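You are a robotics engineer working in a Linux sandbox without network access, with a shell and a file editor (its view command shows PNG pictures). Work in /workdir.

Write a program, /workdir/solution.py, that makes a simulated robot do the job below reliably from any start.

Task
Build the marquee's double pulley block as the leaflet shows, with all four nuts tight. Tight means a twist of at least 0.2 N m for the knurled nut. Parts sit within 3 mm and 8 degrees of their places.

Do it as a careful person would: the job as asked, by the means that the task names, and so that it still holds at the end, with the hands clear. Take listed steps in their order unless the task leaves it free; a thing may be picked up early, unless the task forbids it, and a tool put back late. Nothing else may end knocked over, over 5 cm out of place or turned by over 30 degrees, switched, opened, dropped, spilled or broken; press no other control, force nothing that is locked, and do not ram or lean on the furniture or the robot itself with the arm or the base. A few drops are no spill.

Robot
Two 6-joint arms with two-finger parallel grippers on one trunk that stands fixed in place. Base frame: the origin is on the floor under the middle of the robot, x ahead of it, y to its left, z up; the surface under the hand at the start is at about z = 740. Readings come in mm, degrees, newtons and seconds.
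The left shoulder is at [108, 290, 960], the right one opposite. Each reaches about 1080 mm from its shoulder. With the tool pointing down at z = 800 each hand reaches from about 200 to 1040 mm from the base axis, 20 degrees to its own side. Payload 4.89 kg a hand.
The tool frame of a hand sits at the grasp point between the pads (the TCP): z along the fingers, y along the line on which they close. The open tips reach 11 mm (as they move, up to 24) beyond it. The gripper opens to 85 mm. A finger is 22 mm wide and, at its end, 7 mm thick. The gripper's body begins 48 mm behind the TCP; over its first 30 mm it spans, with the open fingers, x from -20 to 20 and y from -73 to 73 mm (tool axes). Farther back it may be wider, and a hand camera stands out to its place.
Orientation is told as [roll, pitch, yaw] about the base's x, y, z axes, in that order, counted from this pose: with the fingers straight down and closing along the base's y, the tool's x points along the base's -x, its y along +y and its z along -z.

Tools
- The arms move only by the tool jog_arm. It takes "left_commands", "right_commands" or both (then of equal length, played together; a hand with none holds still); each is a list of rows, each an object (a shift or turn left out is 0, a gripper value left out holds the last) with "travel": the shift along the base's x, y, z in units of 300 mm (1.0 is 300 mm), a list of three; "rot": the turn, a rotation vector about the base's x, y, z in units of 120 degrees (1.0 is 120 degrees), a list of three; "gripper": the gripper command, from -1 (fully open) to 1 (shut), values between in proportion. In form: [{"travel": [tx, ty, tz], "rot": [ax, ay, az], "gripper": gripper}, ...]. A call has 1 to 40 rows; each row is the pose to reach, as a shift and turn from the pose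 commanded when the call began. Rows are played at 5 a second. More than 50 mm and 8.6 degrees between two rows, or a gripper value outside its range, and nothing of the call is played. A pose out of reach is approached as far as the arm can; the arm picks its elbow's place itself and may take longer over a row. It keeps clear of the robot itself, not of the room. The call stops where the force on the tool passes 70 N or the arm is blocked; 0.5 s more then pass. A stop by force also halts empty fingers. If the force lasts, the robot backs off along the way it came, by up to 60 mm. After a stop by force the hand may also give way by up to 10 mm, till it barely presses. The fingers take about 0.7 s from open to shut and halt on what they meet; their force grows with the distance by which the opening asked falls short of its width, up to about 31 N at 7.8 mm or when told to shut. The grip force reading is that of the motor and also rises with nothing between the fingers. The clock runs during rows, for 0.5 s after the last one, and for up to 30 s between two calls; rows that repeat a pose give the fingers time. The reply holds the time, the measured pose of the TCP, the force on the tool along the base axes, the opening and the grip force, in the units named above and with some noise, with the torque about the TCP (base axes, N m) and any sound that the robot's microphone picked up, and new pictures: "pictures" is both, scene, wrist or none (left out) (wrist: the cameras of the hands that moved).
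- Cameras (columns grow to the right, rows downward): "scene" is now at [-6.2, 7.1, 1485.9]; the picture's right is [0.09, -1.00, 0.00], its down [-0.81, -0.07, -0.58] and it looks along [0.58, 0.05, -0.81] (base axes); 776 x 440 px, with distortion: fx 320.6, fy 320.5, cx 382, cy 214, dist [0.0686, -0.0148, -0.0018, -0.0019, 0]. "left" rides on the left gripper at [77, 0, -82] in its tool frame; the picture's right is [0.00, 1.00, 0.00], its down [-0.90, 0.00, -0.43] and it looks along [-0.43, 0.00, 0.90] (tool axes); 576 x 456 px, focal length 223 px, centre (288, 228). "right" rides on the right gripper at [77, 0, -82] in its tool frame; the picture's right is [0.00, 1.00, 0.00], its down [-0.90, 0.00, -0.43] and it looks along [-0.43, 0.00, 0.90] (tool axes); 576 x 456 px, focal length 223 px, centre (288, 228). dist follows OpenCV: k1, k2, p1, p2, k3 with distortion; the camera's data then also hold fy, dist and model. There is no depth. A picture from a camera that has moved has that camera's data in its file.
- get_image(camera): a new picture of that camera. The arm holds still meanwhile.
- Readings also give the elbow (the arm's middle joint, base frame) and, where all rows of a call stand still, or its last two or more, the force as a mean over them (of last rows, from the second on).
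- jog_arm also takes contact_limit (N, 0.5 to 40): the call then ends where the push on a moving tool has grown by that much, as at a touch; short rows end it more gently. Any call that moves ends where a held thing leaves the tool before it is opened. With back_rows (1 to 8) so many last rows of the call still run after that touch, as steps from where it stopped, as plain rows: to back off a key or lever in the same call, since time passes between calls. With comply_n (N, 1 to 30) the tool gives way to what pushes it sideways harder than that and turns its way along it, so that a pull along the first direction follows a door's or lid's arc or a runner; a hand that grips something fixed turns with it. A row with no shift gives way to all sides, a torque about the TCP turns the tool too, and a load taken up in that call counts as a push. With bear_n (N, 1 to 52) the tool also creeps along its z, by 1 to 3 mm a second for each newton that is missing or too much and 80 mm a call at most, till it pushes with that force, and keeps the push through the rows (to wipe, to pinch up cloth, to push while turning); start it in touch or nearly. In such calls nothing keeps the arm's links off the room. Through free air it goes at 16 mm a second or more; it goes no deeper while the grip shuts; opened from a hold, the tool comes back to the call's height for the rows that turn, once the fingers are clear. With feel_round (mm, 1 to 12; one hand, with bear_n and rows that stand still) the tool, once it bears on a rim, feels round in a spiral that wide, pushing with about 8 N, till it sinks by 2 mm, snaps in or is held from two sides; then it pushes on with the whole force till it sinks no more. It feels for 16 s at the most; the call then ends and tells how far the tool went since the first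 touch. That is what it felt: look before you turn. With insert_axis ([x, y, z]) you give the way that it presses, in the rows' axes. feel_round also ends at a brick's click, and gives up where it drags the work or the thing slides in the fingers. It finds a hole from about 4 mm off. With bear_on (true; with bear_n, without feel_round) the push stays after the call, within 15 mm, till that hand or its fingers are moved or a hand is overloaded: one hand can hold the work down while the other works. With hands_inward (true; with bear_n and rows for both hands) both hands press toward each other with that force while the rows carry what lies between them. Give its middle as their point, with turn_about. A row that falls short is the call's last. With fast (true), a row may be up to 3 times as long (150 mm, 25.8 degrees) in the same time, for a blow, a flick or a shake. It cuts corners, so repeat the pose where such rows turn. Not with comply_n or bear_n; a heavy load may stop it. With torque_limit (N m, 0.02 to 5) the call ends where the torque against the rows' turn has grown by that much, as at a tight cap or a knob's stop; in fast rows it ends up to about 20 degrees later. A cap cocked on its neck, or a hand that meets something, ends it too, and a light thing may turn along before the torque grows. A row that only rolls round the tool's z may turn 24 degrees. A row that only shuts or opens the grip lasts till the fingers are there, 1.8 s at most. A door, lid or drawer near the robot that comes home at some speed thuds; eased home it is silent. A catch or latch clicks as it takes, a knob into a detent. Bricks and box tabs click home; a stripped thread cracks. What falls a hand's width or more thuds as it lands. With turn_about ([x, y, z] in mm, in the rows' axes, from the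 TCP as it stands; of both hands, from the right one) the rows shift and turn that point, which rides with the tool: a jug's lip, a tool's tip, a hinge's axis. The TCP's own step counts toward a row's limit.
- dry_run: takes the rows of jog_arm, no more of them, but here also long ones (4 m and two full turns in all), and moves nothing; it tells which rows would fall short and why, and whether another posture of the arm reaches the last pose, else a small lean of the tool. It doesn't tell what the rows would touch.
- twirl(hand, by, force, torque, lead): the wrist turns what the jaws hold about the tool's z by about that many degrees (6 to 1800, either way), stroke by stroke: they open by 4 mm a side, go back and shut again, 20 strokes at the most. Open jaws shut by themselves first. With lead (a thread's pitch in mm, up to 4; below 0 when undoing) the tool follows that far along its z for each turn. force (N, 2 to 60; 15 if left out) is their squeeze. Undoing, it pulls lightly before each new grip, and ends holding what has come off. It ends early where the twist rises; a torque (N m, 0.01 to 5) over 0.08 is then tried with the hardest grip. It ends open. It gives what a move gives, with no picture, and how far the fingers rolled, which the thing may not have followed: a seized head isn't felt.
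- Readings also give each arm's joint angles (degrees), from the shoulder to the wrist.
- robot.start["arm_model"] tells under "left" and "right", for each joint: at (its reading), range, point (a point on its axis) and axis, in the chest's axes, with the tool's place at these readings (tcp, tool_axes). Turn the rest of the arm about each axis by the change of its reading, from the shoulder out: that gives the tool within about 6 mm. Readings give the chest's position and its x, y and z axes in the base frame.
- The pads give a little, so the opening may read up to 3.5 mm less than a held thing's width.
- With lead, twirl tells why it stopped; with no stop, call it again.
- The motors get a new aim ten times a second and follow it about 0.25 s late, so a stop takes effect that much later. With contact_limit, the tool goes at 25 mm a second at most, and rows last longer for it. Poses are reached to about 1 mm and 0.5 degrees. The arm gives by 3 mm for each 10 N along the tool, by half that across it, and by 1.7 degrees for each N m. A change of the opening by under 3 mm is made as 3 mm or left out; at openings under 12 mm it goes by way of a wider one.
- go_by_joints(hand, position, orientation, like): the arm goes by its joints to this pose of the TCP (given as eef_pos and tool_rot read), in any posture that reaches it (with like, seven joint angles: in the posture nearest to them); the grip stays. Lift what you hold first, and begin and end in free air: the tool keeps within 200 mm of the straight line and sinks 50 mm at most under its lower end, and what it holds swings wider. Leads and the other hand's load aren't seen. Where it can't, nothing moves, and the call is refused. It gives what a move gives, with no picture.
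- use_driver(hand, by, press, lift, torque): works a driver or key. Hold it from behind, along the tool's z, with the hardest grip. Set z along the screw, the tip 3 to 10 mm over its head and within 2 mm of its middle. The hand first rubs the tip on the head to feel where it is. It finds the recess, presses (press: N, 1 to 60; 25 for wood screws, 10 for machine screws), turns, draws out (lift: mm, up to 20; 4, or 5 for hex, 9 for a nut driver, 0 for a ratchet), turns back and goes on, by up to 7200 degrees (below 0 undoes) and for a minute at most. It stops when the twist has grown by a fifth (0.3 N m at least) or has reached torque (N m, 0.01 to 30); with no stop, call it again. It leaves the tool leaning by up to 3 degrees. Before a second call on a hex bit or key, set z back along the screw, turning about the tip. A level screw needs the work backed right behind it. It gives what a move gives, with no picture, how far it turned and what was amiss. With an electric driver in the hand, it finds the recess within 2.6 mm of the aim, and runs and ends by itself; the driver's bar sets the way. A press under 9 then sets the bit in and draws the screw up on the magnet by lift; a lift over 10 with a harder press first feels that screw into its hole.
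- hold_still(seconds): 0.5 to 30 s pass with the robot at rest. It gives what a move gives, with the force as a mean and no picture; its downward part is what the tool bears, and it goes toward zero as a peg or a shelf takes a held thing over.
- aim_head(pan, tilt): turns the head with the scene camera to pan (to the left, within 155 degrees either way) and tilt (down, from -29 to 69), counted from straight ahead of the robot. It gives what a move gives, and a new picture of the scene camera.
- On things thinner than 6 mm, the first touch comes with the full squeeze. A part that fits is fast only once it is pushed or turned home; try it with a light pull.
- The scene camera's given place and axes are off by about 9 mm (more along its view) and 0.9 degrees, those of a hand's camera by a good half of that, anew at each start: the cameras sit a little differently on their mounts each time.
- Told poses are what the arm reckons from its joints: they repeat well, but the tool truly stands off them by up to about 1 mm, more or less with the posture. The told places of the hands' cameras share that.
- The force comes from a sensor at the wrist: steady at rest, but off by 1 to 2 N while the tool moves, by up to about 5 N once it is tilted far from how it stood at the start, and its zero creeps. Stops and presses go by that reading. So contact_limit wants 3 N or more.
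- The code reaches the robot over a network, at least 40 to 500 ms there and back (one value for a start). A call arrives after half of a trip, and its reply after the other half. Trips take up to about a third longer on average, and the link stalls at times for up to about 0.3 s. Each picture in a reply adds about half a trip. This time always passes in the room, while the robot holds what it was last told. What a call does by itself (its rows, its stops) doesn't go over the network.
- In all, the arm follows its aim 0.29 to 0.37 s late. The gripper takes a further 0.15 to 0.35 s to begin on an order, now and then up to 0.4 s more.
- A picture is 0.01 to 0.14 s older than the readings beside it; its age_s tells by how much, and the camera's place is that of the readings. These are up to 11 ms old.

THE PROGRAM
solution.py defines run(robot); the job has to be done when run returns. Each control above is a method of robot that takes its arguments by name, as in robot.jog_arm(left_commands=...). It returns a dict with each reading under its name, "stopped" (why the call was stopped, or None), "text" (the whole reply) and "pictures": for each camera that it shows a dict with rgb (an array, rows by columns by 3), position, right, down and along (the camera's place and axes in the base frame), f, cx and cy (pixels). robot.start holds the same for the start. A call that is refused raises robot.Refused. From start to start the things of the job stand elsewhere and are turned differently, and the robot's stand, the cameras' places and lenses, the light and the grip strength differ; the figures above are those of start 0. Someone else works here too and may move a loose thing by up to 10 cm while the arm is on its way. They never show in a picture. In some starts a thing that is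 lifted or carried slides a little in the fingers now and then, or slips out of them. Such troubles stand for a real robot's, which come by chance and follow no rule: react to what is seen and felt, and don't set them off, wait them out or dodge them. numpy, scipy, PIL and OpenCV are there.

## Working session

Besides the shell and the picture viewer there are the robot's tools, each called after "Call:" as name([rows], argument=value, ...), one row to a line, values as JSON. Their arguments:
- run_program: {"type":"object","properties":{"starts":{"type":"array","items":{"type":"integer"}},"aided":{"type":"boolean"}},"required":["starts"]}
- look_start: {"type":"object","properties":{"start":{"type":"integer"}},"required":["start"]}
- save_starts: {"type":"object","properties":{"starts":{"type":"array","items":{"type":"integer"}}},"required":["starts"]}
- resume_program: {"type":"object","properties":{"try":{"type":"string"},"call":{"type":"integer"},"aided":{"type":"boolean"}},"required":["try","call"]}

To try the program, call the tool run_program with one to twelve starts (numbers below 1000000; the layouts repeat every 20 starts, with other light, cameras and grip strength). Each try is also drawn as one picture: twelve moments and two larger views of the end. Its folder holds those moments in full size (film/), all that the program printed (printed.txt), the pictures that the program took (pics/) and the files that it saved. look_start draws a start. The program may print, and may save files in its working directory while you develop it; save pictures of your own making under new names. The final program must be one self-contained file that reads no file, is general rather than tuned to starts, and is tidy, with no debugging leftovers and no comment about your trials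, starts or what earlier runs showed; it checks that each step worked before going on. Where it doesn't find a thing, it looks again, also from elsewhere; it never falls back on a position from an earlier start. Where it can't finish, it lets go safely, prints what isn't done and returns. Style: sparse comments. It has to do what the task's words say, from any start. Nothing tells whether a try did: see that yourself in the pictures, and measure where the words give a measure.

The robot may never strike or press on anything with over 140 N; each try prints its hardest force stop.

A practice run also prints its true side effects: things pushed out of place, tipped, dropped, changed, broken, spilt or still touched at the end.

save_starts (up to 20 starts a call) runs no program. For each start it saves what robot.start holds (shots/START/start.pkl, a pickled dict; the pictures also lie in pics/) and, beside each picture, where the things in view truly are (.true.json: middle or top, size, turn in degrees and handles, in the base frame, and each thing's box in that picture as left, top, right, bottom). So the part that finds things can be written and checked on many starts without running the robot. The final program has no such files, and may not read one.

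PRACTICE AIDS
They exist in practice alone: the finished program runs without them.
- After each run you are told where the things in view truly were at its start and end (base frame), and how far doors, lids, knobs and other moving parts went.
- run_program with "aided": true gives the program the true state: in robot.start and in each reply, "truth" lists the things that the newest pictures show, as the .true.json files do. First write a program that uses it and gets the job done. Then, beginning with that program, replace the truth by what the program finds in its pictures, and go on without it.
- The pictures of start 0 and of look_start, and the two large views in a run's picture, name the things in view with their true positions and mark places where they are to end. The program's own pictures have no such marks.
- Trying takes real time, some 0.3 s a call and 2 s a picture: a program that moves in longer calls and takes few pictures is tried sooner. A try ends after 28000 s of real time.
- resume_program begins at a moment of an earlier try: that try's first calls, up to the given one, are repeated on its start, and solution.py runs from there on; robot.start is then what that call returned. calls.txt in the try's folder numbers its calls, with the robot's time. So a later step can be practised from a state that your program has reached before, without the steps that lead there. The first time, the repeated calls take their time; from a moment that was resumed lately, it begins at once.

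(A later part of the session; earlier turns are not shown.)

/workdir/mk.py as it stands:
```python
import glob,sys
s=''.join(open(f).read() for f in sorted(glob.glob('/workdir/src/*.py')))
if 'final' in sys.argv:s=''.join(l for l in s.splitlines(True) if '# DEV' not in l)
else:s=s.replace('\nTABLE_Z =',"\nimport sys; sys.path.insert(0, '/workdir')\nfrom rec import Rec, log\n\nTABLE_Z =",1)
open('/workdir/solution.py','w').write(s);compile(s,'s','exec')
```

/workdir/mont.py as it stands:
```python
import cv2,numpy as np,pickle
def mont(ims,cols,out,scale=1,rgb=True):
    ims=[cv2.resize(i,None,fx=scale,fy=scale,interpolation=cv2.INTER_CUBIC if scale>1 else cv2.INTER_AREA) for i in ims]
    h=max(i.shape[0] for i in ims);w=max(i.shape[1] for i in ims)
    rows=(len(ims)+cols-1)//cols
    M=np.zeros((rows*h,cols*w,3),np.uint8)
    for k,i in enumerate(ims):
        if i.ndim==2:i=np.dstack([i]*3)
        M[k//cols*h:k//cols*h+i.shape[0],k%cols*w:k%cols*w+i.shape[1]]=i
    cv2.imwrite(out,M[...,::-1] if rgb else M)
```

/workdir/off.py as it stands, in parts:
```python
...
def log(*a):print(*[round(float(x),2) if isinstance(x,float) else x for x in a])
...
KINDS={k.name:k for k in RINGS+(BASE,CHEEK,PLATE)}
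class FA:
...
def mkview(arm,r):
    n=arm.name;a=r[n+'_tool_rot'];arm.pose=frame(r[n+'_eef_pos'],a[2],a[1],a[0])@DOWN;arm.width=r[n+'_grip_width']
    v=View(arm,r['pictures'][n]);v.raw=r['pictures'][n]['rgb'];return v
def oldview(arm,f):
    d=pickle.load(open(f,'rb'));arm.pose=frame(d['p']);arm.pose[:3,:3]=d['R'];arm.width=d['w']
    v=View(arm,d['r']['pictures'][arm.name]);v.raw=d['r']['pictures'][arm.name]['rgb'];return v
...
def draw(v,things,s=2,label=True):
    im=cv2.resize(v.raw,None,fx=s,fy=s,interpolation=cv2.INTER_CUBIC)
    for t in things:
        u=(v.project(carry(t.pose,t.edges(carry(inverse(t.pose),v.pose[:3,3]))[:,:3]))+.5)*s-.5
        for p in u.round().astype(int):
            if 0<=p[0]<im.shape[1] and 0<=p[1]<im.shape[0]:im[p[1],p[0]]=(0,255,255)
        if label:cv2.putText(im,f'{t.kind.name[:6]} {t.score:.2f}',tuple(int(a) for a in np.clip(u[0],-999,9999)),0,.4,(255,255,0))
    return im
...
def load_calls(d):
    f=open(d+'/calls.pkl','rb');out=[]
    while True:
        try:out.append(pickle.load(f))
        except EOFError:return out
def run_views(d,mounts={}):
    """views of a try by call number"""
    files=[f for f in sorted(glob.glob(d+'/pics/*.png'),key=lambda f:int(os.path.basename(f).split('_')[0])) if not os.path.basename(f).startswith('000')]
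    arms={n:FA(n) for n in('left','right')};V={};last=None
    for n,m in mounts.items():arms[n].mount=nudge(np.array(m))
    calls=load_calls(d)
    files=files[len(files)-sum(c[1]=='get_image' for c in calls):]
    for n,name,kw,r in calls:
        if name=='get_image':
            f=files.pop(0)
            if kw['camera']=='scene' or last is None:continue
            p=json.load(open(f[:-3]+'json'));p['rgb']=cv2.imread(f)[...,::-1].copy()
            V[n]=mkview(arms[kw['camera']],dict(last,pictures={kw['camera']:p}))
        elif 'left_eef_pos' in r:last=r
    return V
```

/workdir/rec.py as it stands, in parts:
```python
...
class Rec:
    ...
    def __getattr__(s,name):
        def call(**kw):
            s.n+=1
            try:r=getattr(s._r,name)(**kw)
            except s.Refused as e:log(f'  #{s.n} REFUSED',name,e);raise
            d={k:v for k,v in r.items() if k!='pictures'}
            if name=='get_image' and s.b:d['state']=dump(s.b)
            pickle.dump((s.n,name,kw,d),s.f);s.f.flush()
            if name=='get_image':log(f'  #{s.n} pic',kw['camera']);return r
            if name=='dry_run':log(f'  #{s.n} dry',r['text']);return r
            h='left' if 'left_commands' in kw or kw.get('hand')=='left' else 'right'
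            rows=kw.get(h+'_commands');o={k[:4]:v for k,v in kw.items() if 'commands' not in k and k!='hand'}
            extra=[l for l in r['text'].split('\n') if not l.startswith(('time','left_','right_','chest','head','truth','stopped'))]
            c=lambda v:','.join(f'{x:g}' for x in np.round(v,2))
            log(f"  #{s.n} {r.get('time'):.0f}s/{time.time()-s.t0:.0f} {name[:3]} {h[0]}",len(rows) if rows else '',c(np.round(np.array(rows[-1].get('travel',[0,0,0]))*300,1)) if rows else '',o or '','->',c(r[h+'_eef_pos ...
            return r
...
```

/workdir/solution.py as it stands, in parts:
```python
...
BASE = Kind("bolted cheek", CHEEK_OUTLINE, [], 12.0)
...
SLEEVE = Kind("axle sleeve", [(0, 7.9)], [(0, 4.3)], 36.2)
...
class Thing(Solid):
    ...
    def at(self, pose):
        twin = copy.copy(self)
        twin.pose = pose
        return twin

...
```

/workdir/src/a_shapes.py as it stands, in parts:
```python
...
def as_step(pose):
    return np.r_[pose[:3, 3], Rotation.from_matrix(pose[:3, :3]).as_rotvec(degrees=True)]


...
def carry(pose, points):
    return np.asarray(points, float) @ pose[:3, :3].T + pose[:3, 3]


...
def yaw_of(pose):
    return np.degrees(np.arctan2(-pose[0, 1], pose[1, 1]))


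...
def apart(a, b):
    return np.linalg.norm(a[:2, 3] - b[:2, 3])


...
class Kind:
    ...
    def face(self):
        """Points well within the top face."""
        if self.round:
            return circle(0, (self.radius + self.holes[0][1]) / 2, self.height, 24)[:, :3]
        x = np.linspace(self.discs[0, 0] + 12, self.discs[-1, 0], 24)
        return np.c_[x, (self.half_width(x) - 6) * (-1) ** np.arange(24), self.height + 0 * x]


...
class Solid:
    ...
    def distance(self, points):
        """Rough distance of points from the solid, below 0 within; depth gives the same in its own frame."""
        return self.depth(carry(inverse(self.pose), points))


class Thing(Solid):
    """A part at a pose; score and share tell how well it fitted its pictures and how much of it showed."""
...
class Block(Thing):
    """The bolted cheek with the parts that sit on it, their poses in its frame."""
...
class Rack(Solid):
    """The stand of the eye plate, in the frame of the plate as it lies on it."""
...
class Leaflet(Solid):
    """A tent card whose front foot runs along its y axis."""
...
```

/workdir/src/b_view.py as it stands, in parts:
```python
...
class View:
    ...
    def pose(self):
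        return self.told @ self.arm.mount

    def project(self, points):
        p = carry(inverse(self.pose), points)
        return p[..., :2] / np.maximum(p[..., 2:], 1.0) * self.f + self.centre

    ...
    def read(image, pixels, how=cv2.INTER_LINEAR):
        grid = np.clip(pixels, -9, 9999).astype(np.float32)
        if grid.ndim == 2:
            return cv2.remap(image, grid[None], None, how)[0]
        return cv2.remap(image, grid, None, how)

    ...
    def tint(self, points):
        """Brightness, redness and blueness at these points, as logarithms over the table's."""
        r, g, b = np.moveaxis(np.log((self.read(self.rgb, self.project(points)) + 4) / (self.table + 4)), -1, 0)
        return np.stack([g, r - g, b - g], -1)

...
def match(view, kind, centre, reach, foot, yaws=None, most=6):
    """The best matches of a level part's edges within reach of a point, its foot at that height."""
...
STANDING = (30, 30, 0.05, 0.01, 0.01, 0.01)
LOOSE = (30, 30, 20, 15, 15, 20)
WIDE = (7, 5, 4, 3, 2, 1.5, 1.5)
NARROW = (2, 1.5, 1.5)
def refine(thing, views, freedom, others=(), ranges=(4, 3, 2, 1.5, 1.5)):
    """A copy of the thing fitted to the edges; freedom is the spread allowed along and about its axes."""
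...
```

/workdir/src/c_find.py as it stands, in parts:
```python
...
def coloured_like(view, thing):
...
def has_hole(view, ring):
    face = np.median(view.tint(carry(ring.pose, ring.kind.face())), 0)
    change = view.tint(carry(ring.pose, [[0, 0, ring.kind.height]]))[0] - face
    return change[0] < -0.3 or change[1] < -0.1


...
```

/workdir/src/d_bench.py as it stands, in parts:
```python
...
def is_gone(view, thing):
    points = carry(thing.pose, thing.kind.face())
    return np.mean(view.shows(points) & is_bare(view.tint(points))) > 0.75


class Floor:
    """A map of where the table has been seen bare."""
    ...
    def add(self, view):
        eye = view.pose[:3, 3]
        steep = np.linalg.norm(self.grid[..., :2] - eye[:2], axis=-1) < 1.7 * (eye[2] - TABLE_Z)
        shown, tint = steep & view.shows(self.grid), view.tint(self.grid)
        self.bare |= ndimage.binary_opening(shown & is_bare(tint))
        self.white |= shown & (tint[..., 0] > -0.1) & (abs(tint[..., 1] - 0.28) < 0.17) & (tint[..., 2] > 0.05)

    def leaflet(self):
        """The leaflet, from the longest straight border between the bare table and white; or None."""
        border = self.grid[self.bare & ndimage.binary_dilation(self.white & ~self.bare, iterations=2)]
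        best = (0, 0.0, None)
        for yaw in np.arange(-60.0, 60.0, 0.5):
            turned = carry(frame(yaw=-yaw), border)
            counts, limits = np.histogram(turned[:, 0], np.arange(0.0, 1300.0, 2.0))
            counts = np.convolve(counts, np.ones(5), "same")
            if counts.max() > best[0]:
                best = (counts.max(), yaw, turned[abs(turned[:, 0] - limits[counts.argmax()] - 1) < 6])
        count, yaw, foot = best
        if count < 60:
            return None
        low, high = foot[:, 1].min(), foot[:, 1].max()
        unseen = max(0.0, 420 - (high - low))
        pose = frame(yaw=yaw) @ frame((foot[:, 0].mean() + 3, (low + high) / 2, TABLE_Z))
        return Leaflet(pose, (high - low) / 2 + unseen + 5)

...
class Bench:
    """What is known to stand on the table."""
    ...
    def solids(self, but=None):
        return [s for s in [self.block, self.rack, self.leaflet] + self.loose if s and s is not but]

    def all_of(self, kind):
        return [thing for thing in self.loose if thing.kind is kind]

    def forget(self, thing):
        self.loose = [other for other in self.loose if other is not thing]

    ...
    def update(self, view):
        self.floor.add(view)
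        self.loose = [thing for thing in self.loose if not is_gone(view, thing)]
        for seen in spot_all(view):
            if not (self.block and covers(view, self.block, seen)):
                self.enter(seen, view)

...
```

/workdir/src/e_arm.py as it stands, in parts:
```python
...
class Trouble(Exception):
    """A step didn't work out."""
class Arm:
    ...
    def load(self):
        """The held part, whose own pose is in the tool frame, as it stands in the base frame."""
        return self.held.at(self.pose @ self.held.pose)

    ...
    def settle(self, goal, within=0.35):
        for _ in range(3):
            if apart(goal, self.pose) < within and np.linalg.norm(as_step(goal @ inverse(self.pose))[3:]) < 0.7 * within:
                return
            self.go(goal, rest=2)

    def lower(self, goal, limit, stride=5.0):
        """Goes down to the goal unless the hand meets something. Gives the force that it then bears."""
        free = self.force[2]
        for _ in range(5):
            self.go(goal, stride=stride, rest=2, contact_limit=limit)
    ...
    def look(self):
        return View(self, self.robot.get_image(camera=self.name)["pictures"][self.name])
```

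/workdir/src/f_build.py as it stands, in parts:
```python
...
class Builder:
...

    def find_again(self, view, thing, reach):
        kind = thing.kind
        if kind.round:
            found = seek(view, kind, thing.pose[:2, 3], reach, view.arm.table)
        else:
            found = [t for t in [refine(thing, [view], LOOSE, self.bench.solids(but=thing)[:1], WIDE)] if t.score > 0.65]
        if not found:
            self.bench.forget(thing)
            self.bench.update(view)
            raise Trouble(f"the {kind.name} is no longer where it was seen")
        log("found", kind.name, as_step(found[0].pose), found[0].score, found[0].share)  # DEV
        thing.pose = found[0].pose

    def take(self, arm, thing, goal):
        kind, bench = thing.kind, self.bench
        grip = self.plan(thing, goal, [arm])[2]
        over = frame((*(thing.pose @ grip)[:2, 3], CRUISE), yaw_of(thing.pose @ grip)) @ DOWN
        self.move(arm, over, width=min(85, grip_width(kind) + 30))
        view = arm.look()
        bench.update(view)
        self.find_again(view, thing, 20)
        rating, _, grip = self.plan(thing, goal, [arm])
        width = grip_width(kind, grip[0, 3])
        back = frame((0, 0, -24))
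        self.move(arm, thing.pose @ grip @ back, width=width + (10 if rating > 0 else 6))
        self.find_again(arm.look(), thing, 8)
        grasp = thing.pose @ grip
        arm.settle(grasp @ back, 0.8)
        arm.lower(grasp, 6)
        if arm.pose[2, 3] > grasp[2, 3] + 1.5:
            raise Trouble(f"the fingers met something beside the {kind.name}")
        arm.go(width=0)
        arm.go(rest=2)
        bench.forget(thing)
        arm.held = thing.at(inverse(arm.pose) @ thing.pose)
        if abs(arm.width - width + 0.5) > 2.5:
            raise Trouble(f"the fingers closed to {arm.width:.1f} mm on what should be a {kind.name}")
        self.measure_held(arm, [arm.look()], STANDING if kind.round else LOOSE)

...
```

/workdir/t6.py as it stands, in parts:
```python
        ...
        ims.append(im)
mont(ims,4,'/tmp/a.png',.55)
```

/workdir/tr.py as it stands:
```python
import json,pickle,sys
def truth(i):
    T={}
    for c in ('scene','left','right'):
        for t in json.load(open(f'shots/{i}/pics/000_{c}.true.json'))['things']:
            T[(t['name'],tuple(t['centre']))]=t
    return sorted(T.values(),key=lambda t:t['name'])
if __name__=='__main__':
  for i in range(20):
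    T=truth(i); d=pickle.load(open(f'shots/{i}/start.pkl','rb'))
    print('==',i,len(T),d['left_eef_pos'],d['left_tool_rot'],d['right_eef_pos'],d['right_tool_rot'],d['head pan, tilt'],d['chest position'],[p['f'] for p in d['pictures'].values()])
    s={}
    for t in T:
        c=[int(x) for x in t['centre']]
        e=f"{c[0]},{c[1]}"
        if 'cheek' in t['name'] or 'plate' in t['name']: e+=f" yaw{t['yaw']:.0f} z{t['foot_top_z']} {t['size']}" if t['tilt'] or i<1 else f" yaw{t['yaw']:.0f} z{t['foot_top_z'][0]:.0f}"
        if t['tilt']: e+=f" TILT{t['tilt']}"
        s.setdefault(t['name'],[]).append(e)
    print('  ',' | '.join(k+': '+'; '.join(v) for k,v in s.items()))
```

```bash
cd /workdir && python - <<'E'
s=open('off.py').read()
s=s[:s.index('def run_views')]+'''def mkbench(st):
    b=Bench();T=lambda t:Thing(KINDS[t[0]],t[1])
    b.loose=[T(t) for t in st['loose']]
    if st['block']:b.block=Block(st['block'][0]);b.block.parts=[T(t) for t in st['block'][1]]
    if st['rack'] is not None:b.rack=Rack(st['rack'])
    if st['leaflet']:b.leaflet=Leaflet(*st['leaflet'])
    b.floor.bare=np.unpackbits(st['bare'])[:b.floor.bare.size].reshape(b.floor.bare.shape)>0
    return b
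def run_views(d,only=None):
    """views of a try by call number"""
    if not os.path.isdir(d):d=glob.glob('/workdir/runs/'+d.replace('_','_start'))[0]
    files=[f for f in sorted(glob.glob(d+'/pics/*.png'),key=lambda f:int(os.path.basename(f).split('_')[0])) if not os.path.basename(f).startswith('000')]
    V={};last=None
    calls=load_calls(d)
    files=files[len(files)-sum(c[1]=='get_image' for c in calls):]
    for n,name,kw,r in calls:
        if name=='get_image':
            f=files.pop(0)
            if kw['camera']=='scene' or last is None or only and n not in only:continue
            p=json.load(open(f[:-3]+'json'));p['rgb']=cv2.imread(f)[...,::-1].copy()
            a=FA(kw['camera']);st=r['state'];a.mount,a.table,h=st['arms'][a.name];a.held=h and Thing(KINDS[h[0]],h[1])
            V[n]=mkview(a,dict(last,pictures={kw['camera']:p}));V[n].bench=mkbench(st)
        elif 'left_eef_pos' in r:last=r
    return V
def crop(v,things,at,half=70,s=4):
    im=draw(v,things,s,False);u=((v.project(np.array(at,float))+.5)*s).astype(int);h=half*s
    im=np.pad(im,((h,h),(h,h),(0,0)));u=np.clip(u,0,[576*s,456*s]);return im[u[1]:u[1]+2*h,u[0]:u[0]+2*h]
'''
open('off.py','w').write(s)
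E
grep -v "pic" runs/006_start20/log.txt | head -24 | cut -c1-170; cat > t7.py <<'E'
from off import *
V=run_views('006_23',range(36))
for n,v in V.items():
    r=match(v,BASE,(456,123),100,740.)[:1]
    if r:f=refine(Block(r[0].pose),[v],(30,30,8,.5,.5,20),ranges=WIDE);log(n,r[0].pose[:3,3],float(r[0].score),coloured_like(v,r[0]),f.score,f.share)
E
python t7.py
```

```text
  #1 3s/2 jog l 10 -272.1,169.3,-37.1  -> 400,519.9,1020.1 0,-0.1,0.1 F -0.57,0.28,-0.27 M 0.07,-0.02,-0.02 w 85.1  ["left joints allow a turn about the tool's z of: [130
  #2 6s/3 jog r 10 -171.1,-257.6,-95.9  -> 379.8,-360,930.4 0,12,0 F -0.21,-1.68,-0.76 M 0.11,0.07,-0.02 w 85.1  ["right joints allow a turn about the tool's z of: [180.0
  #4 10s/7 jog r 8 240.2,30,-0.4  -> 620.1,-329.7,929.6 -0.1,-19.9,-0.1 F 1.13,1.27,0.02 M -0.16,-0.05,-0.05 w 85.1  ["right joints allow a turn about the tool's z of: [1
  #6 13s/9 jog r 8 -0.1,269.7,0.4  -> 619.6,-60.2,929.6 0.1,-20,0 F 0.7,1.53,0.05 M -0.07,0.01,-0.03 w 85.1  ["right joints allow a turn about the tool's z of: [150.0, -1
  #8 17s/12 jog r 8 -239.6,-19.8,0.4  -> 380.4,-79.8,930.6 -0.1,11.7,0 F -0.43,-0.59,-0.58 M 0.16,0.08,-0.02 w 85.1  ["right joints allow a turn about the tool's z of: [1
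  #10 26s/22 jog r 12 -75.9,65.5,-30.6  -> 304.3,-14.4,899.8 0.1,0.1,-69.1 F 0.29,0.01,-0.32 M 0.03,0,0 w 85.1  ["right joints allow a turn about the tool's z of: [60.0, 
  #12 33s/28 jog r 16 0.2,0.1,0.2  -> 304.8,-14.3,899.7 0.2,0.2,30.5 F 0.35,-0.19,-0.44 M 0.04,0.05,0 w 85.1  ["right joints allow a turn about the tool's z of: [160.0, -
  #14 39s/33 jog r 16 -0.3,-0,0.3  -> 304.8,-14.3,900 -0.2,-0.2,130.4 F -0.06,-0.14,-0.24 M 0.03,0,-0.02 w 85.1  ["right joints allow a turn about the tool's z of: [260.0
CAL right [ 3.09  4.17  7.24 -0.05  0.15 -0.04] 740.03 11
  #16 46s/40 jog r 20 95.2,-505.7,120  -> 399.6,-520.5,1019.9 0,-0.1,0.2 F 0.07,-0.75,-0.1 M 0.09,0.02,-0.02 w 85.1  ["right joints allow a turn about the tool's z of: [2
  #17 49s/42 jog l 8 -60,-159.9,-90.1  -> 339.6,360.7,930.1 -0.2,11.9,0.1 F 0.17,0.19,-0.24 M -0.14,0.03,0.04 w 85.1  ["left joints allow a turn about the tool's z of: [1
  #19 53s/45 jog l 7 20.4,-30.7,-0.1  -> 360.1,328.8,930.5 0.3,-19.8,-0.2 F -0.17,-0.99,0.31 M 0.08,-0.01,0 w 85.1  ["left joints allow a turn about the tool's z of: [160
  #21 56s/48 jog l 8 -0.1,-268.8,-0.5  -> 360.1,60,929.2 0.2,-19.9,-0.1 F -0.19,-1.92,0.56 M 0.08,0.02,0 w 85.1  ["left joints allow a turn about the tool's z of: [210.0,
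  #23 59s/50 jog l 7 -40.1,20,0.8  -> 320,80,930.7 -0.3,11.9,-0.2 F -0.14,0.39,-0.05 M -0.01,0.07,0.03 w 85.1  ["left joints allow a turn about the tool's z of: [200.0, -
  #25 70s/63 jog l 18 -20,47.5,-30.7  -> 299.9,128.2,899.2 -0.1,-0.1,-122 F 0.14,-0.25,0.28 M 0.08,0,0 w 85.1  ["left joints allow a turn about the tool's z of: [80.0, -2
  #27 76s/69 jog l 16 20.1,-0.7,0.8  -> 320,127.2,899.8 0.1,0.1,-22.4 F -0.31,-0.02,0.29 M -0.07,-0.01,-0.01 w 85.1  ["left joints allow a turn about the tool's z of: [18
  #29 83s/74 jog l 16 -20,0.3,0.2  -> 299.9,127.6,900.7 0.2,0.1,77.4 F 0.45,-0.21,0.09 M 0.03,0.07,0 w 85.1  ["left joints allow a turn about the tool's z of: [280.0, -60
CAL left [ 0.3   1.99 -9.49 -0.17 -0.    0.12] 739.66 11
  #31 105s/104 jog l 14 100.1,392.4,119.3  -> 400,520.2,1019.8 -0.1,-0.3,-0.2 F -0.09,0.18,0.23 M 0.08,-0.04,0 w 85.1  ["left joints allow a turn about the tool's z of: [
  #32 108s/106 jog r 6 -69.6,40.5,-129.9  -> 330,-480,890.7 0,0.2,-0.2 F 0.39,-0.32,-0.63 M 0.06,0.1,0 w 85.1  ["right joints allow a turn about the tool's z of: [210.0, 
  #34 111s/110 jog r 3 10,0,-0.7  -> 340.3,-479.7,890 0,0.1,-0.2 F 0.26,-0.04,-0.26 M 0.01,-0.03,-0.01 w 85.1  ["right joints allow a turn about the tool's z of: [210.0, 
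  #36 115s/113 jog r 3 9.7,-0.3,0  -> 349.4,-479.5,890 0,0.1,0.3 F 0.09,-0.27,-0.15 M 0.08,-0.01,-0.01 w 85.1  ["right joints allow a turn about the tool's z of: [210.0, 
  #38 119s/117 jog r 6 0.6,149.5,0  -> 350.3,-330.8,890.1 0.1,-0.3,0.3 F 0.24,0.53,-0.28 M 0.11,-0.01,0.01 w 85.1  ["right joints allow a turn about the tool's z of: [180
  #40 122s/121 jog r 3 -10.3,0.8,-0.1  -> 339.7,-329.8,889.1 0.1,0.2,-0.2 F -0.1,-0.31,-0.49 M 0.13,-0.01,0 w 85.1  ["right joints allow a turn about the tool's z of: [18
9 [450. 150. 740.] 0.6 True 0.97 0.75
11 [450.  96. 740.] 0.53 True 0.67 0.4
13 [456. 144. 740.] 0.81 True 1.0 0.8
15 [459. 153. 740.] 0.76 True 1.0 0.57
18 [441. 156. 740.] 0.82 True 0.85 0.94
20 [441. 156. 740.] 0.83 True 0.91 1.0
22 [444. 150. 740.] 0.85 True 1.0 1.0
24 [447. 147. 740.] 0.73 True 0.98 0.85
26 [450. 150. 740.] 0.84 True 0.95 0.9
28 [447. 150. 740.] 0.72 True 1.0 0.79
30 [444. 144. 740.] 0.84 True 1.0 0.85
```

```bash
cd /workdir && python - <<'E'
s=open('src/d_bench.py').read()
s=s.replace("""        border = self.grid[self.bare & ndimage.binary_dilation(self.white & ~self.bare, iterations=2)]
""","""        card = self.white & ~self.bare
        border = self.grid[:-2][self.bare[:-2] & (card[1:-1] | card[2:])]
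""").replace("between the bare table and white; or None","of bare table with white beyond it; or None")
open('src/d_bench.py','w').write(s)
s=open('rec.py').read()
s=s.replace("('time','left_','right_',","('time','left_','right_','left joints','right joints',")
open('rec.py','w').write(s)
E
cat > t8.py <<'E'
from off import *
for st in (0,1,4,6,15,17):
  for n in ('left','right'):
    a=FA(n);F=Floor()
    for k in ('s0','s1','s2','s3'):F.add(oldview(a,f'runs/004_start{st}/x_{n}_{k}.pkl'))
    l=F.leaflet();log(st,n,l and (l.pose[:2,3],round(yaw_of(l.pose)),round(l.half_width)))
for r in('006_20','006_23'):
    F=Floor()
    for v in run_views(r,range(10)).values():F.add(v)
    l=F.leaflet();log(r,l and (l.pose[:2,3],round(yaw_of(l.pose)),round(l.half_width)))
E
python t8.py; python mk.py
```

```text
0 left (array([804.94, 192.13]), 2, 245)
0 right None
1 left (array([805.58, -51.84]), 2, 241)
1 right (array([813.93, -72.  ]), 0, 221)
4 left (array([809.01, 161.84]), -3, 255)
4 right (array([791.91,  77.76]), -4, 259)
6 left (array([751.02,  32.  ]), 0, 221)
6 right (array([747.74,  63.9 ]), 2, 221)
15 left (array([851.2 , 172.07]), 4, 217)
15 right None
17 left (array([853.32,  23.8 ]), -4, 217)
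17 right (array([845.73, -74.11]), -4, 323)
006_20 (array([792.58,  92.  ]), 0, 277)
006_23 (array([752.41,  87.87]), -3, 245)
```

Call:
run_program(starts=[20,23])

```text
start 20: the program crashed; ended at 239 s after 96 calls; force stops 0; side effects: none; picture: runs/007_start20/film.png
truly, at the start (base frame, mm): bolted cheek middle [673.0, 105.0, 779.0], turned -168.0 degrees; axle sleeve middle [613.0, 302.0, 758.0], turned -6.0 degrees; axle sleeve middle [354.0, 55.0, 758.0], turned -120.0 degrees; large sheave middle [451.0, 120.0, 748.0], turned 79.0 degrees; small sheave middle [409.0, 284.0, 748.0], turned 28.0 degrees; spacer middle [757.0, 289.0, 748.0], turned 45.0 degrees; spacer middle [524.0, 160.0, 748.0], turned 23.0 degrees; large sheave middle [433.0, 405.0, 748.0], turned -89.0 degrees; small sheave middle [368.0, 161.0, 748.0], turned 121.0 degrees; spacer middle [623.0, 230.0, 748.0], turned 153.0 degrees; spacer middle [531.0, 85.0, 748.0], turned 106.0 degrees; eye plate middle [659.0, -202.0, 758.0], turned -93.0 degrees; drilled cheek middle [382.0, -68.0, 746.0], turned -146.0 degrees; knurled nut middle [612.0, -18.0, 747.0], turned -142.0 degrees; knurled nut middle [461.0, -236.0, 747.0], turned -84.0 degrees; knurled nut middle [357.0, -6.0, 747.0], turned 94.0 degrees
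truly, at the end (base frame, mm): bolted cheek middle [674.0, 105.0, 779.0], turned -168.0 degrees; axle sleeve middle [699.0, 110.0, 770.0], turned -14.0 degrees; axle sleeve middle [644.0, 98.0, 770.0], turned -128.0 degrees; large sheave middle [451.0, 120.0, 748.0], turned 79.0 degrees; small sheave middle [393.0, 232.0, 748.0], turned 33.0 degrees; spacer middle [757.0, 289.0, 748.0], turned 45.0 degrees; spacer middle [524.0, 160.0, 748.0], turned 23.0 degrees; large sheave middle [699.0, 110.0, 760.0], turned -116.0 degrees; small sheave middle [368.0, 161.0, 748.0], turned 121.0 degrees; spacer middle [623.0, 230.0, 748.0], turned 153.0 degrees; spacer middle [531.0, 85.0, 748.0], turned 106.0 degrees; eye plate middle [659.0, -202.0, 758.0], turned -93.0 degrees; drilled cheek middle [382.0, -68.0, 746.0], turned -146.0 degrees; knurled nut middle [612.0, -18.0, 747.0], turned -142.0 degrees; knurled nut middle [461.0, -236.0, 747.0], turned -84.0 degrees; knurled nut middle [357.0, -6.0, 747.0], turned 94.0 degrees
Traceback (most recent call last):
  File "solution.py", line 1025, in run
    builder.fit(*step)
    ~~~~~~~~~~~^^^^^^^
  File "solution.py", line 1006, in fit
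    self.take(arm, thing, goal)
    ~~~~~~~~~^^^^^^^^^^^^^^^^^^
  File "solution.py", line 917, in take
    self.find_again(arm.look(), thing, 8)
    ~~~~~~~~~~~~~~~^^^^^^^^^^^^^^^^^^^^^^
  File "solution.py", line 901, in find_again
    raise Trouble(f"the {kind.name} is no longer where it was seen")
<run_path>.Trouble: the small sheave is no longer where it was seen

start 23: the program crashed; ended at 93 s after 34 calls; force stops 0; side effects: none; picture: runs/007_start23/film.png
truly, at the start (base frame, mm): bolted cheek middle [456.0, 123.0, 779.0], turned -77.0 degrees; axle sleeve middle [436.0, 390.0, 758.0], turned 66.0 degrees; axle sleeve middle [360.0, 249.0, 758.0], turned -100.0 degrees; large sheave middle [626.0, 235.0, 748.0], turned -140.0 degrees; small sheave middle [385.0, 480.0, 748.0], turned 104.0 degrees; spacer middle [325.0, 329.0, 748.0], turned 92.0 degrees; spacer middle [374.0, 78.0, 748.0], turned 83.0 degrees; large sheave middle [654.0, 495.0, 748.0], turned 107.0 degrees; small sheave middle [556.0, 354.0, 748.0], turned -108.0 degrees; spacer middle [339.0, -47.0, 748.0], turned -11.0 degrees; spacer middle [591.0, 59.0, 748.0], turned 70.0 degrees; eye plate middle [613.0, -144.0, 758.0], turned -102.0 degrees; drilled cheek middle [326.0, -216.0, 746.0], turned 44.0 degrees; knurled nut middle [384.0, -31.0, 747.0], turned 1.0 degrees; knurled nut middle [313.0, -116.0, 747.0], turned -15.0 degrees; knurled nut middle [321.0, 13.0, 747.0], turned 166.0 degrees
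truly, at the end (base frame, mm): bolted cheek middle [456.0, 123.0, 779.0], turned -77.0 degrees; axle sleeve middle [436.0, 390.0, 758.0], turned 66.0 degrees; axle sleeve middle [360.0, 249.0, 758.0], turned -100.0 degrees; large sheave middle [626.0, 235.0, 748.0], turned -140.0 degrees; small sheave middle [385.0, 480.0, 748.0], turned 104.0 degrees; spacer middle [325.0, 329.0, 748.0], turned 92.0 degrees; spacer middle [374.0, 78.0, 748.0], turned 83.0 degrees; large sheave middle [654.0, 495.0, 748.0], turned 107.0 degrees; small sheave middle [556.0, 354.0, 748.0], turned -108.0 degrees; spacer middle [339.0, -47.0, 748.0], turned -11.0 degrees; spacer middle [591.0, 59.0, 748.0], turned 70.0 degrees; eye plate middle [613.0, -144.0, 758.0], turned -102.0 degrees; drilled cheek middle [326.0, -216.0, 746.0], turned 44.0 degrees; knurled nut middle [384.0, -31.0, 747.0], turned 1.0 degrees; knurled nut middle [313.0, -116.0, 747.0], turned -15.0 degrees; knurled nut middle [321.0, 13.0, 747.0], turned 166.0 degrees
Traceback (most recent call last):
  File "solution.py", line 1025, in run
    builder.fit(*step)
    ~~~~~~~~~~~^^^^^^^
  File "solution.py", line 1006, in fit
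    self.take(arm, thing, goal)
    ~~~~~~~~~^^^^^^^^^^^^^^^^^^
  File "solution.py", line 917, in take
    self.find_again(arm.look(), thing, 8)
    ~~~~~~~~~~~~~~~^^^^^^^^^^^^^^^^^^^^^^
  File "solution.py", line 901, in find_again
    raise Trouble(f"the {kind.name} is no longer where it was seen")
<run_path>.Trouble: the axle sleeve is no longer where it was seen
```

```bash
cd /workdir && grep -v "^  #" runs/007_start20/log.txt | cut -c1-150; tail -8 runs/007_start23/log.txt | cut -c1-170; cat > sv.py <<'E'
# show views: sv.py run n n ... [s=scale] [c=half]
from off import *
o=dict(a.split('=') for a in sys.argv[1:] if '=' in a);ims=[];run=None
for a in sys.argv[1:]:
    if '=' in a:continue
    if '_' in a:run=a;continue
    v=run_views(run,[int(a)])[int(a)];b=v.bench
    T=[] if 'raw' in o else b.loose+[b.block]*bool(b.block)+([v.held.at(v.tool@v.held.pose)] if v.held else [])
    im=crop(v,T,carry(v.tool,(0,0,float(o.get('z',30)))),int(o['c']),int(o.get('s',3))) if 'c' in o else draw(v,T,float(o.get('s',1)),False)
    im=im.copy();cv2.putText(im,f'{run} #{a}',(3,14),0,.5,(255,255,0));ims.append(im)
mont(ims,int(o.get('n',min(len(ims),max(1,1500//ims[0].shape[1])))),'/tmp/a.png')
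E
python sv.py 007_23 32 34 007_20 94 96 s=0.65
```

```text
CAL right [ 3.13  4.3   7.09 -0.04  0.17 -0.01] 739.97 13
CAL left [ 0.35  1.98 -9.65 -0.17  0.01  0.09] 739.69 14
STOCK {'axle sleeve': 2, 'drilled cheek': 1, 'eye plate': 1, 'knurled nut': 4, 'large sheave': 2, 'small sheave': 2, 'spacer': 4} leaflet (array([800.
===== axle sleeve 1 12.0
plans [(11.1, 'left', array([355.  ,  55.17, 739.69])), (11.2, 'left', array([613.3 , 302.3 , 739.69]))]
found axle sleeve [613.05 302.6  739.69  -0.     0.     0.  ] 0.93 1.0
found axle sleeve [613.24 302.7  739.69  -0.    -0.    -0.  ] 0.91 1.0
held [  0.04   0.2  -45.01  -0.    -0.    -0.2 ] + [-0.08 -0.25  0.   -0.   -0.    0.  ] q 0.91 0.73
held [ -0.04  -0.05 -45.01  -0.    -0.    -0.2 ] + [ 0.29  0.04  0.   -0.   -0.   -0.  ] q 0.68 0.73
block [699.44 110.9  739.13] -167.57 q 0.94 0.74
PROBE axle sleeve (0, 0) 0.16
SEAT axle sleeve 0.36 2.14
block [699.38 110.71 739.37] -167.62 q 0.91 0.89
CHECK [-0.26 -0.15  0.    0.   -0.   -0.  ] 0.91 0.77
===== axle sleeve 2 12.0
plans [(11.1, 'right', array([355.  ,  55.17, 739.69]))]
found axle sleeve [354.41  55.18 739.97  -0.     0.    -0.  ] 0.99 1.0
found axle sleeve [354.01  54.92 739.97   0.    -0.     0.  ] 0.94 1.0
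held [ -0.43  -0.45 -45.33   0.1    0.03 -40.  ] + [ 0.16  0.67  0.    0.   -0.   -0.  ] q 0.84 0.72
held [  0.13  -0.03 -45.33   0.1    0.03 -40.  ] + [ 0.1   0.02  0.    0.   -0.    0.  ] q 0.67 0.72
block [698.92 110.42 739.51] -167.62 q 0.87 0.49
PROBE axle sleeve (0, 0) 0.47
SEAT axle sleeve 0.28 -0.02
block [699.01 109.88 740.07] -167.72 q 0.95 0.69
CHECK [-0.1   0.12  0.   -0.    0.   -0.  ] 0.98 0.77
===== large sheave 1 12.0
plans [(7.5, 'left', array([450.74, 120.03, 739.97])), (7.5, 'left', array([433.87, 404.19, 739.69]))]
found large sheave [433.37 404.97 739.69  -0.     0.     0.  ] 0.97 1.0
found large sheave [433.52 405.44 739.7    0.    -0.     0.  ] 0.95 1.0
held [  0.19   0.24 -23.01  -0.12   0.08 -20.  ] + [-0.13 -0.46  0.01  0.   -0.   -0.  ] q 0.92 0.8
held [ -0.09  -0.15 -22.99  -0.12   0.08 -20.  ] + [-0.1   0.    0.01  0.   -0.   -0.  ] q 0.94 0.8
block [699.79 110.56 739.42] -167.6 q 0.85 0.56
PROBE large sheave (0, 0) -0.03
SEAT large sheave 0.09 0.6
block [699.83 110.68 739.64] -167.59 q 0.88 1.0
CHECK [-0.19  0.48  0.    0.    0.   -0.  ] 0.92 0.8
===== small sheave 2 12.0
plans [(6.5, 'left', array([369.16, 160.61, 739.69])), (6.5, 'left', array([409.72, 283.46, 739.69]))]
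found small sheave [410.11 283.78 739.69  -0.     0.     0.  ] 0.98 1.0
STOCK {'axle sleeve': 2, 'drilled cheek': 1, 'eye plate': 1, 'knurled nut': 4, 'large sheave': 2, 'small sheave': 2, 'spacer': 4} leaflet (array([755.44, 119.92]), np.flo
===== axle sleeve 1 12.0
plans [(11.1, 'right', array([359.83, 249.92, 739.76])), (11.1, 'left', array([435.78, 391.83, 739.76]))]
  #31 90s/87 jog l 10 15.8,241.2,-30  -> 436.5,391.2,870.6 0.2,0.1,19.9 F -0.49,0.25,-0.11 M 0.05,-0.04,0.01 w 46.4  
  #32 pic left
found axle sleeve [435.51 390.29 739.75  -0.     0.    -0.  ] 0.96 1.0
  #33 92s/90 jog l 5 -1,-0.9,-62.1  -> 435.1,390.6,808.4 -0.3,0.2,19.9 F 0.2,0.04,0.18 M 0,-0.03,0.01 w 26.4  
  #34 pic left
```

View /tmp/a.png

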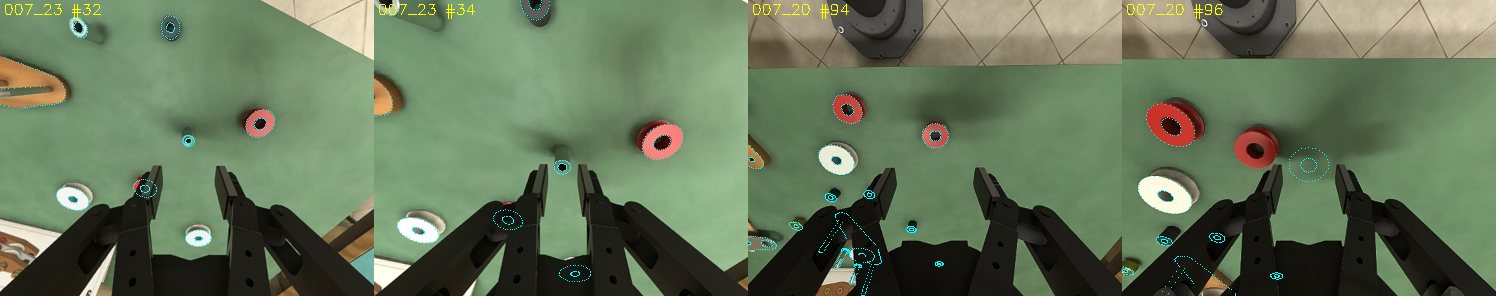

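```bash
cd /workdir && cat > t7.py <<'E'
from off import *
v=run_views('007_23',[34])[34];t=min(v.bench.all_of(SLEEVE),key=lambda t:apart(t.pose,v.tool))
r=match(v,SLEEVE,t.pose[:2,3],8,740.)[0];f=refine(t,[v],STANDING)
log(float(r.score),coloured_like(v,r),has_hole(v,f),f.score,np.median(v.tint(carry(f.pose,SLEEVE.face())),0))
E
python t7.py; python - <<'E'
s=open('/workdir/src/f_build.py').read()
a=s.index('    def find_again');b=s.index('    def take(')
s=s[:a]+'''    def find_again(self, view, thing):
        kind, others = thing.kind, [s for s in self.bench.solids(but=thing) if s.distance(thing.pose[:3, 3]) < 90]
        if kind.round:
            rough = match(view, kind, thing.pose[:2, 3], 8, view.arm.table, most=1)
            fit = refine((rough or [thing])[0], [view], STANDING, others, NARROW)
        else:
            fit = refine(thing, [view], LOOSE, ranges=WIDE)
        log("found", kind.name, as_step(fit.pose), fit.score, fit.share)  # DEV
        if fit.score < 0.6 or fit.share < 0.4 or is_gone(view, fit):
            self.bench.forget(thing)
            self.bench.update(view)
            raise Trouble(f"the {kind.name} is no longer where it was seen")
        thing.pose = fit.pose

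'''+s[b:]
s=s.replace("self.find_again(view, thing, 20)","self.find_again(view, thing)").replace("self.find_again(arm.look(), thing, 8)","self.find_again(arm.look(), thing)")
s=s.replace('''        builder.fit(*step)
''','''        for _ in range(3):
            try:
                builder.fit(*step)
                break
            except Trouble as trouble:
                print(trouble)
                if any(arm.held for arm in builder.arms):
                    return
''')
open('/workdir/src/f_build.py','w').write(s)
E
python mk.py
```

```text
0.92 False True 0.98 [-0.3   0.35 -0.  ]
```

Call:
run_program(starts=[20,23])

```text
start 20: the program ran to its end; ended at 2132 s after 440 calls; force stops 0; side effects: none; picture: runs/008_start20/film.png
truly, at the start (base frame, mm): bolted cheek middle [673.0, 105.0, 779.0], turned -168.0 degrees; axle sleeve middle [613.0, 302.0, 758.0], turned -6.0 degrees; axle sleeve middle [354.0, 55.0, 758.0], turned -120.0 degrees; large sheave middle [451.0, 120.0, 748.0], turned 79.0 degrees; small sheave middle [409.0, 284.0, 748.0], turned 28.0 degrees; spacer middle [757.0, 289.0, 748.0], turned 45.0 degrees; spacer middle [524.0, 160.0, 748.0], turned 23.0 degrees; large sheave middle [433.0, 405.0, 748.0], turned -89.0 degrees; small sheave middle [368.0, 161.0, 748.0], turned 121.0 degrees; spacer middle [623.0, 230.0, 748.0], turned 153.0 degrees; spacer middle [531.0, 85.0, 748.0], turned 106.0 degrees; eye plate middle [659.0, -202.0, 758.0], turned -93.0 degrees; drilled cheek middle [382.0, -68.0, 746.0], turned -146.0 degrees; knurled nut middle [612.0, -18.0, 747.0], turned -142.0 degrees; knurled nut middle [461.0, -236.0, 747.0], turned -84.0 degrees; knurled nut middle [357.0, -6.0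, 747.0], turned 94.0 degrees
truly, at the end (base frame, mm): bolted cheek middle [826.0, 379.0, 779.0], turned -169.0 degrees; eye plate middle [846.0, 383.0, 771.0], turned -169.0 degrees; drilled cheek middle [826.0, 379.0, 796.0], turned -169.0 degrees; knurled nut middle [745.0, 363.0, 809.0], turned 175.0 degrees; knurled nut middle [852.0, 384.0, 809.0], turned -14.0 degrees; knurled nut middle [796.0, 373.0, 809.0], turned -176.0 degrees; leaflet middle [934.0, 142.0, 873.0], turned -90.0 degrees

start 23: the program ran to its end; ended at 372 s after 197 calls; force stops 0; side effects: block big0 is still touched; picture: runs/008_start23/film.png
truly, at the start (base frame, mm): bolted cheek middle [456.0, 123.0, 779.0], turned -77.0 degrees; axle sleeve middle [436.0, 390.0, 758.0], turned 66.0 degrees; axle sleeve middle [360.0, 249.0, 758.0], turned -100.0 degrees; large sheave middle [626.0, 235.0, 748.0], turned -140.0 degrees; small sheave middle [385.0, 480.0, 748.0], turned 104.0 degrees; spacer middle [325.0, 329.0, 748.0], turned 92.0 degrees; spacer middle [374.0, 78.0, 748.0], turned 83.0 degrees; large sheave middle [654.0, 495.0, 748.0], turned 107.0 degrees; small sheave middle [556.0, 354.0, 748.0], turned -108.0 degrees; spacer middle [339.0, -47.0, 748.0], turned -11.0 degrees; spacer middle [591.0, 59.0, 748.0], turned 70.0 degrees; eye plate middle [613.0, -144.0, 758.0], turned -102.0 degrees; drilled cheek middle [326.0, -216.0, 746.0], turned 44.0 degrees; knurled nut middle [384.0, -31.0, 747.0], turned 1.0 degrees; knurled nut middle [313.0, -116.0, 747.0], turned -15.0 degrees; knurled nut middle [321.0, 13.0, 747.0], turned 166.0 degrees
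truly, at the end (base frame, mm): bolted cheek middle [456.0, 123.0, 779.0], turned -77.0 degrees; axle sleeve middle [450.0, 148.0, 770.0], turned 59.0 degrees; axle sleeve middle [464.0, 93.0, 770.0], turned -116.0 degrees; large sheave middle [452.0, 148.0, 796.0], turned -76.0 degrees; small sheave middle [385.0, 480.0, 748.0], turned 104.0 degrees; spacer middle [325.0, 329.0, 748.0], turned 92.0 degrees; large sheave middle [450.0, 149.0, 760.0], turned 70.0 degrees; spacer middle [339.0, -47.0, 748.0], turned -11.0 degrees; eye plate middle [452.0, 143.0, 771.0], turned -76.0 degrees; drilled cheek middle [326.0, -216.0, 746.0], turned 44.0 degrees; knurled nut middle [384.0, -31.0, 747.0], turned 1.0 degrees; knurled nut middle [313.0, -116.0, 747.0], turned -15.0 degrees; knurled nut middle [321.0, 13.0, 747.0], turned 166.0 degrees; knurled nut middle [313.0, 70.0, 747.0], turned 46.0 degrees; plate rest middle [565.0, -146.0, 748.0], turned -102.0 degrees; leaflet middle [849.0, 113.0, 873.0], turned -93.0 degrees
the large sheave stuck on the way down
```

```bash
cd /workdir; L=runs/008_start20/log.txt; grep -E "PROBE|SEAT" $L | cut -c1-60 | paste - - | head -20; awk '/===== eye/,/===== large/' $L | grep -v "^  #" | cut -c1-170;  awk '/===== drilled/,/===== knurl/' $L | grep -v "^  #" | cut -c1-170; awk '/SEAT knurled/,0' $L | grep -E " twi |^block|=====" | sed "s/{'by.*} //" | cut -c1-260 | head -32
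```

```text
PROBE axle sleeve (0, 0) 0.26	SEAT axle sleeve 0.75 1.02
PROBE axle sleeve (0, 0) 0.01	SEAT axle sleeve 0.49 1.48
PROBE large sheave (0, 0) 0.17	SEAT large sheave 0.03 0.5
PROBE small sheave (0, 0) -0.17	SEAT small sheave 0.06 0.99
PROBE spacer (0, 0) 0.04	SEAT spacer 0.74 1.22
PROBE spacer (0, 0) 6.03	PROBE spacer (0, 0) 6.66
PROBE spacer (1.2, 0) 8.66	PROBE spacer (-1.2, 0) 0.07
SEAT spacer 0.23 -0.2	PROBE eye plate (0, 0) 0.14
SEAT eye plate 0.9 1.2	PROBE large sheave (0, 0) 0.38
SEAT large sheave 0.12 0.26	PROBE small sheave (0, 0) -0.02
SEAT small sheave 0.46 -0.03	PROBE spacer (0, 0) 0.17
SEAT spacer 0.65 2.03	PROBE spacer (0, 0) 0.7
SEAT spacer 0.75 1.05	PROBE drilled cheek (0, 0) 0.26
SEAT drilled cheek 0.3 1.51	PROBE knurled nut (0, 0) 1.42
SEAT knurled nut -0.55 -1.37	PROBE knurled nut (0, 0) 0.08
SEAT knurled nut 0.41 0.74	PROBE knurled nut (0, 0) 4.28
PROBE knurled nut (0, 0) 0.08	SEAT knurled nut 0.16 -0.37
PROBE knurled nut (0, 0) 1.06	SEAT knurled nut 0.43 1.21
===== eye plate 1 28.7
plans [(5.0, 'right', array([ 660.3 , -198.53,  755.43]))]
found eye plate [ 659.34 -197.53  755.07   -1.16    1.6   -93.39] 1.0 1.0
found eye plate [ 659.24 -197.13  755.06    0.4     0.14  -93.34] 0.94 0.89
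held [ -0.01   0.14 -12.44  -0.07   0.39 179.96] + [ 0.31  0.38  0.41 -0.17  0.13 -0.02] q 0.93 0.69
held [ -0.31  -0.23 -12.03  -0.28   0.13 179.94] + [-1.01  0.19  0.32  0.07 -0.41 -0.03] [-0.96  0.08  0.03  0.4  -0.32 -0.09] q 0.88 0.84 0.69
block [699.23 109.93 739.9 ] -167.35 q 0.82 0.72
PROBE eye plate (0, 0) 0.14
held [  0.64  -0.31 -12.     0.23   0.76 179.85] + [-0.01 -0.01  0.08 -0.08 -0.48  0.05] q 0.89 0.69
SEAT eye plate 0.9 1.2
block [698.68 110.28 739.68] -167.33 q 0.85 1.0
CHECK [ 0.82 -0.11 -0.37  0.73  0.75 -0.02] 0.9 0.87
===== large sheave 1 32.7
===== drilled cheek 1 49.4
plans [(10.2, 'left', array([404.62, -53.27, 740.84]))]
found drilled cheek [ 404.47  -54.1   740.47   -0.1     0.12 -146.47] 0.99 1.0
found drilled cheek [ 404.41  -54.08  739.94    0.02   -0.03 -146.44] 0.95 1.0
held [   7.73    0.46  -20.66    0.01   -0.05 -179.64] + [ 0.16  0.79  0.15  0.    0.06 -0.41] q 0.92 0.88
held [  7.57  -0.32 -20.5   -0.1    0.05 179.95] + [-0.07  0.05 -0.06  0.04 -0.05 -0.05] [-0.18 -0.04 -0.07  0.03 -0.15 -0.02] q 0.9 0.84 0.88
block [699.04 110.72 739.95] -167.36 q 0.79 0.74
PROBE drilled cheek (0, 0) 0.26
held [  7.74  -0.28 -20.58   0.13   0.1  179.93] + [ 0.05 -0.06  0.11 -0.18  0.23  0.05] q 0.87 0.88
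SEAT drilled cheek 0.3 1.51
block [699.21 110.84 740.45] -167.5 q 0.84 1.0
CHECK [ 0.15 -0.29  0.35 -1.93  0.54 -0.  ] 0.97 0.88
===== knurled nut 1 61.4
  #322 764s/754 twi l   -> 699.4,111.3,834.2 1.1,0.2,-7.3 F 0.03,0.12,-0.23 M -0.04,-0.01,0 w 38.3  ['fingers rolled: 720.0', 'strokes: 6']
block [698.93 111.44 740.22] -167.55 q 0.85 0.82
  #324 820s/858 twi l   -> 698.9,111.6,832.2 1,0.4,-7 F 0.25,-0.14,-0.15 M 0.07,0.06,-0.01 w 38.3  ['fingers rolled: 720.0', 'strokes: 6']
block [699.06 111.69 740.45] -168.71 q 0.82 0.83
  #326 877s/989 twi l   -> 699.3,111.7,830.6 1.4,0.3,-6.5 F -0.03,-0.31,-0.26 M 0.07,0.02,0 w 38.3  ['fingers rolled: 720.0', 'strokes: 6']
block [698.86 111.9  740.5 ] -168.81 q 0.83 0.83
  #328 953s/1198 twi l   -> 700.8,111.6,830.8 1,1.9,-53 F 0.08,0.09,-0.1 M -0.03,0.02,-0.01 w 38.9  ['fingers rolled: 581.0', 'strokes: 10']
block [699.08 112.23 739.76] -169.69 q 0.13 0.85
block [673.05 119.73 739.59] -20.3 q 0.18 0.74
block [795.93 197.54 739.32] 84.37 q 0.2 0.55
block [741.38 208.08 739.76] 100.46 q 0.08 0.67
  #330 1029s/1391 twi l   -> 701.1,110.9,831.1 1.3,1.7,-48.8 F 0.27,-0.34,-0.19 M 0.04,0.06,-0.01 w 38.9  ['fingers rolled: 532.0', 'strokes: 10']
block [696.14 111.91 739.66] -166.13 q 0.08 0.84
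block [702.62 110.25 740.16] 78.06 q 0.73 0.79
  #332 1094s/1565 twi l   -> 701,112,832.3 1.6,2.7,-51 F 0.12,-0.37,-0.37 M 0.04,0.02,-0.01 w 38.3  ['fingers rolled: 542.0', 'strokes: 8']
block [702.82 112.12 739.68] 78.48 q 0.09 0.77
block [701.29 112.9  740.08] -170.44 q 0.67 0.83
block [701.32 112.62 739.69] -170.41 q 0.82 0.87
===== knurled nut 2 61.4
block [700.13 111.84 739.94] -170.32 q 0.82 0.57
  #355 1192s/1709 twi r   -> 644.4,104.1,833.5 -0.9,0.8,29.8 F -0.56,0.25,-0.72 M -0.04,-0.07,0 w 38.3  ['fingers rolled: 720.0', 'strokes: 6']
block [700.67 112.26 740.02] -171.68 q 0.72 0.73
  #357 1249s/1814 twi r   -> 644.4,104,831.3 -1.4,0.8,30.1 F -0.34,-0.14,-0.71 M 0.03,-0.03,0 w 38.3  ['fingers rolled: 720.0', 'strokes: 6']
block [700.28 112.1  740.4 ] -171.43 q 0.72 0.72
  #359 1306s/1940 twi r   -> 643.9,103.9,828.4 -1.8,0.5,30.4 F -0.44,-0.37,-0.96 M 0.07,-0.1,0.01 w 38.3  ['fingers rolled: 720.0', 'strokes: 6']
block [700.24 111.69 740.1 ] -171.62 q 0.7 0.7
  #361 1368s/2126 twi r   -> 643.3,103.3,827.5 -2.4,-0.2,-2.8 F -0.61,-0.31,-0.78 M 0.12,-0.05,-0.02 w 38.3  ['fingers rolled: 382.0', 'strokes: 8']
block [700.79 110.68 740.05] -171.16 q 0.26 0.78
block [697.21 119.46 740.58] -163.51 q 0.73 0.66
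  #363 1446s/2371 twi r   -> 644,103.4,826.6 -0.5,-2.1,-57.6 F -0.53,-0.11,-1.01 M 0.02,-0.07,-0.03 w 39.3  ['fingers rolled: 593.0', 'strokes: 9']
block [697.78 120.01 740.12] -164.15 q 0.18 0.81
block [681.38 146.49 740.29] -133.1 q 0.67 0.92
```

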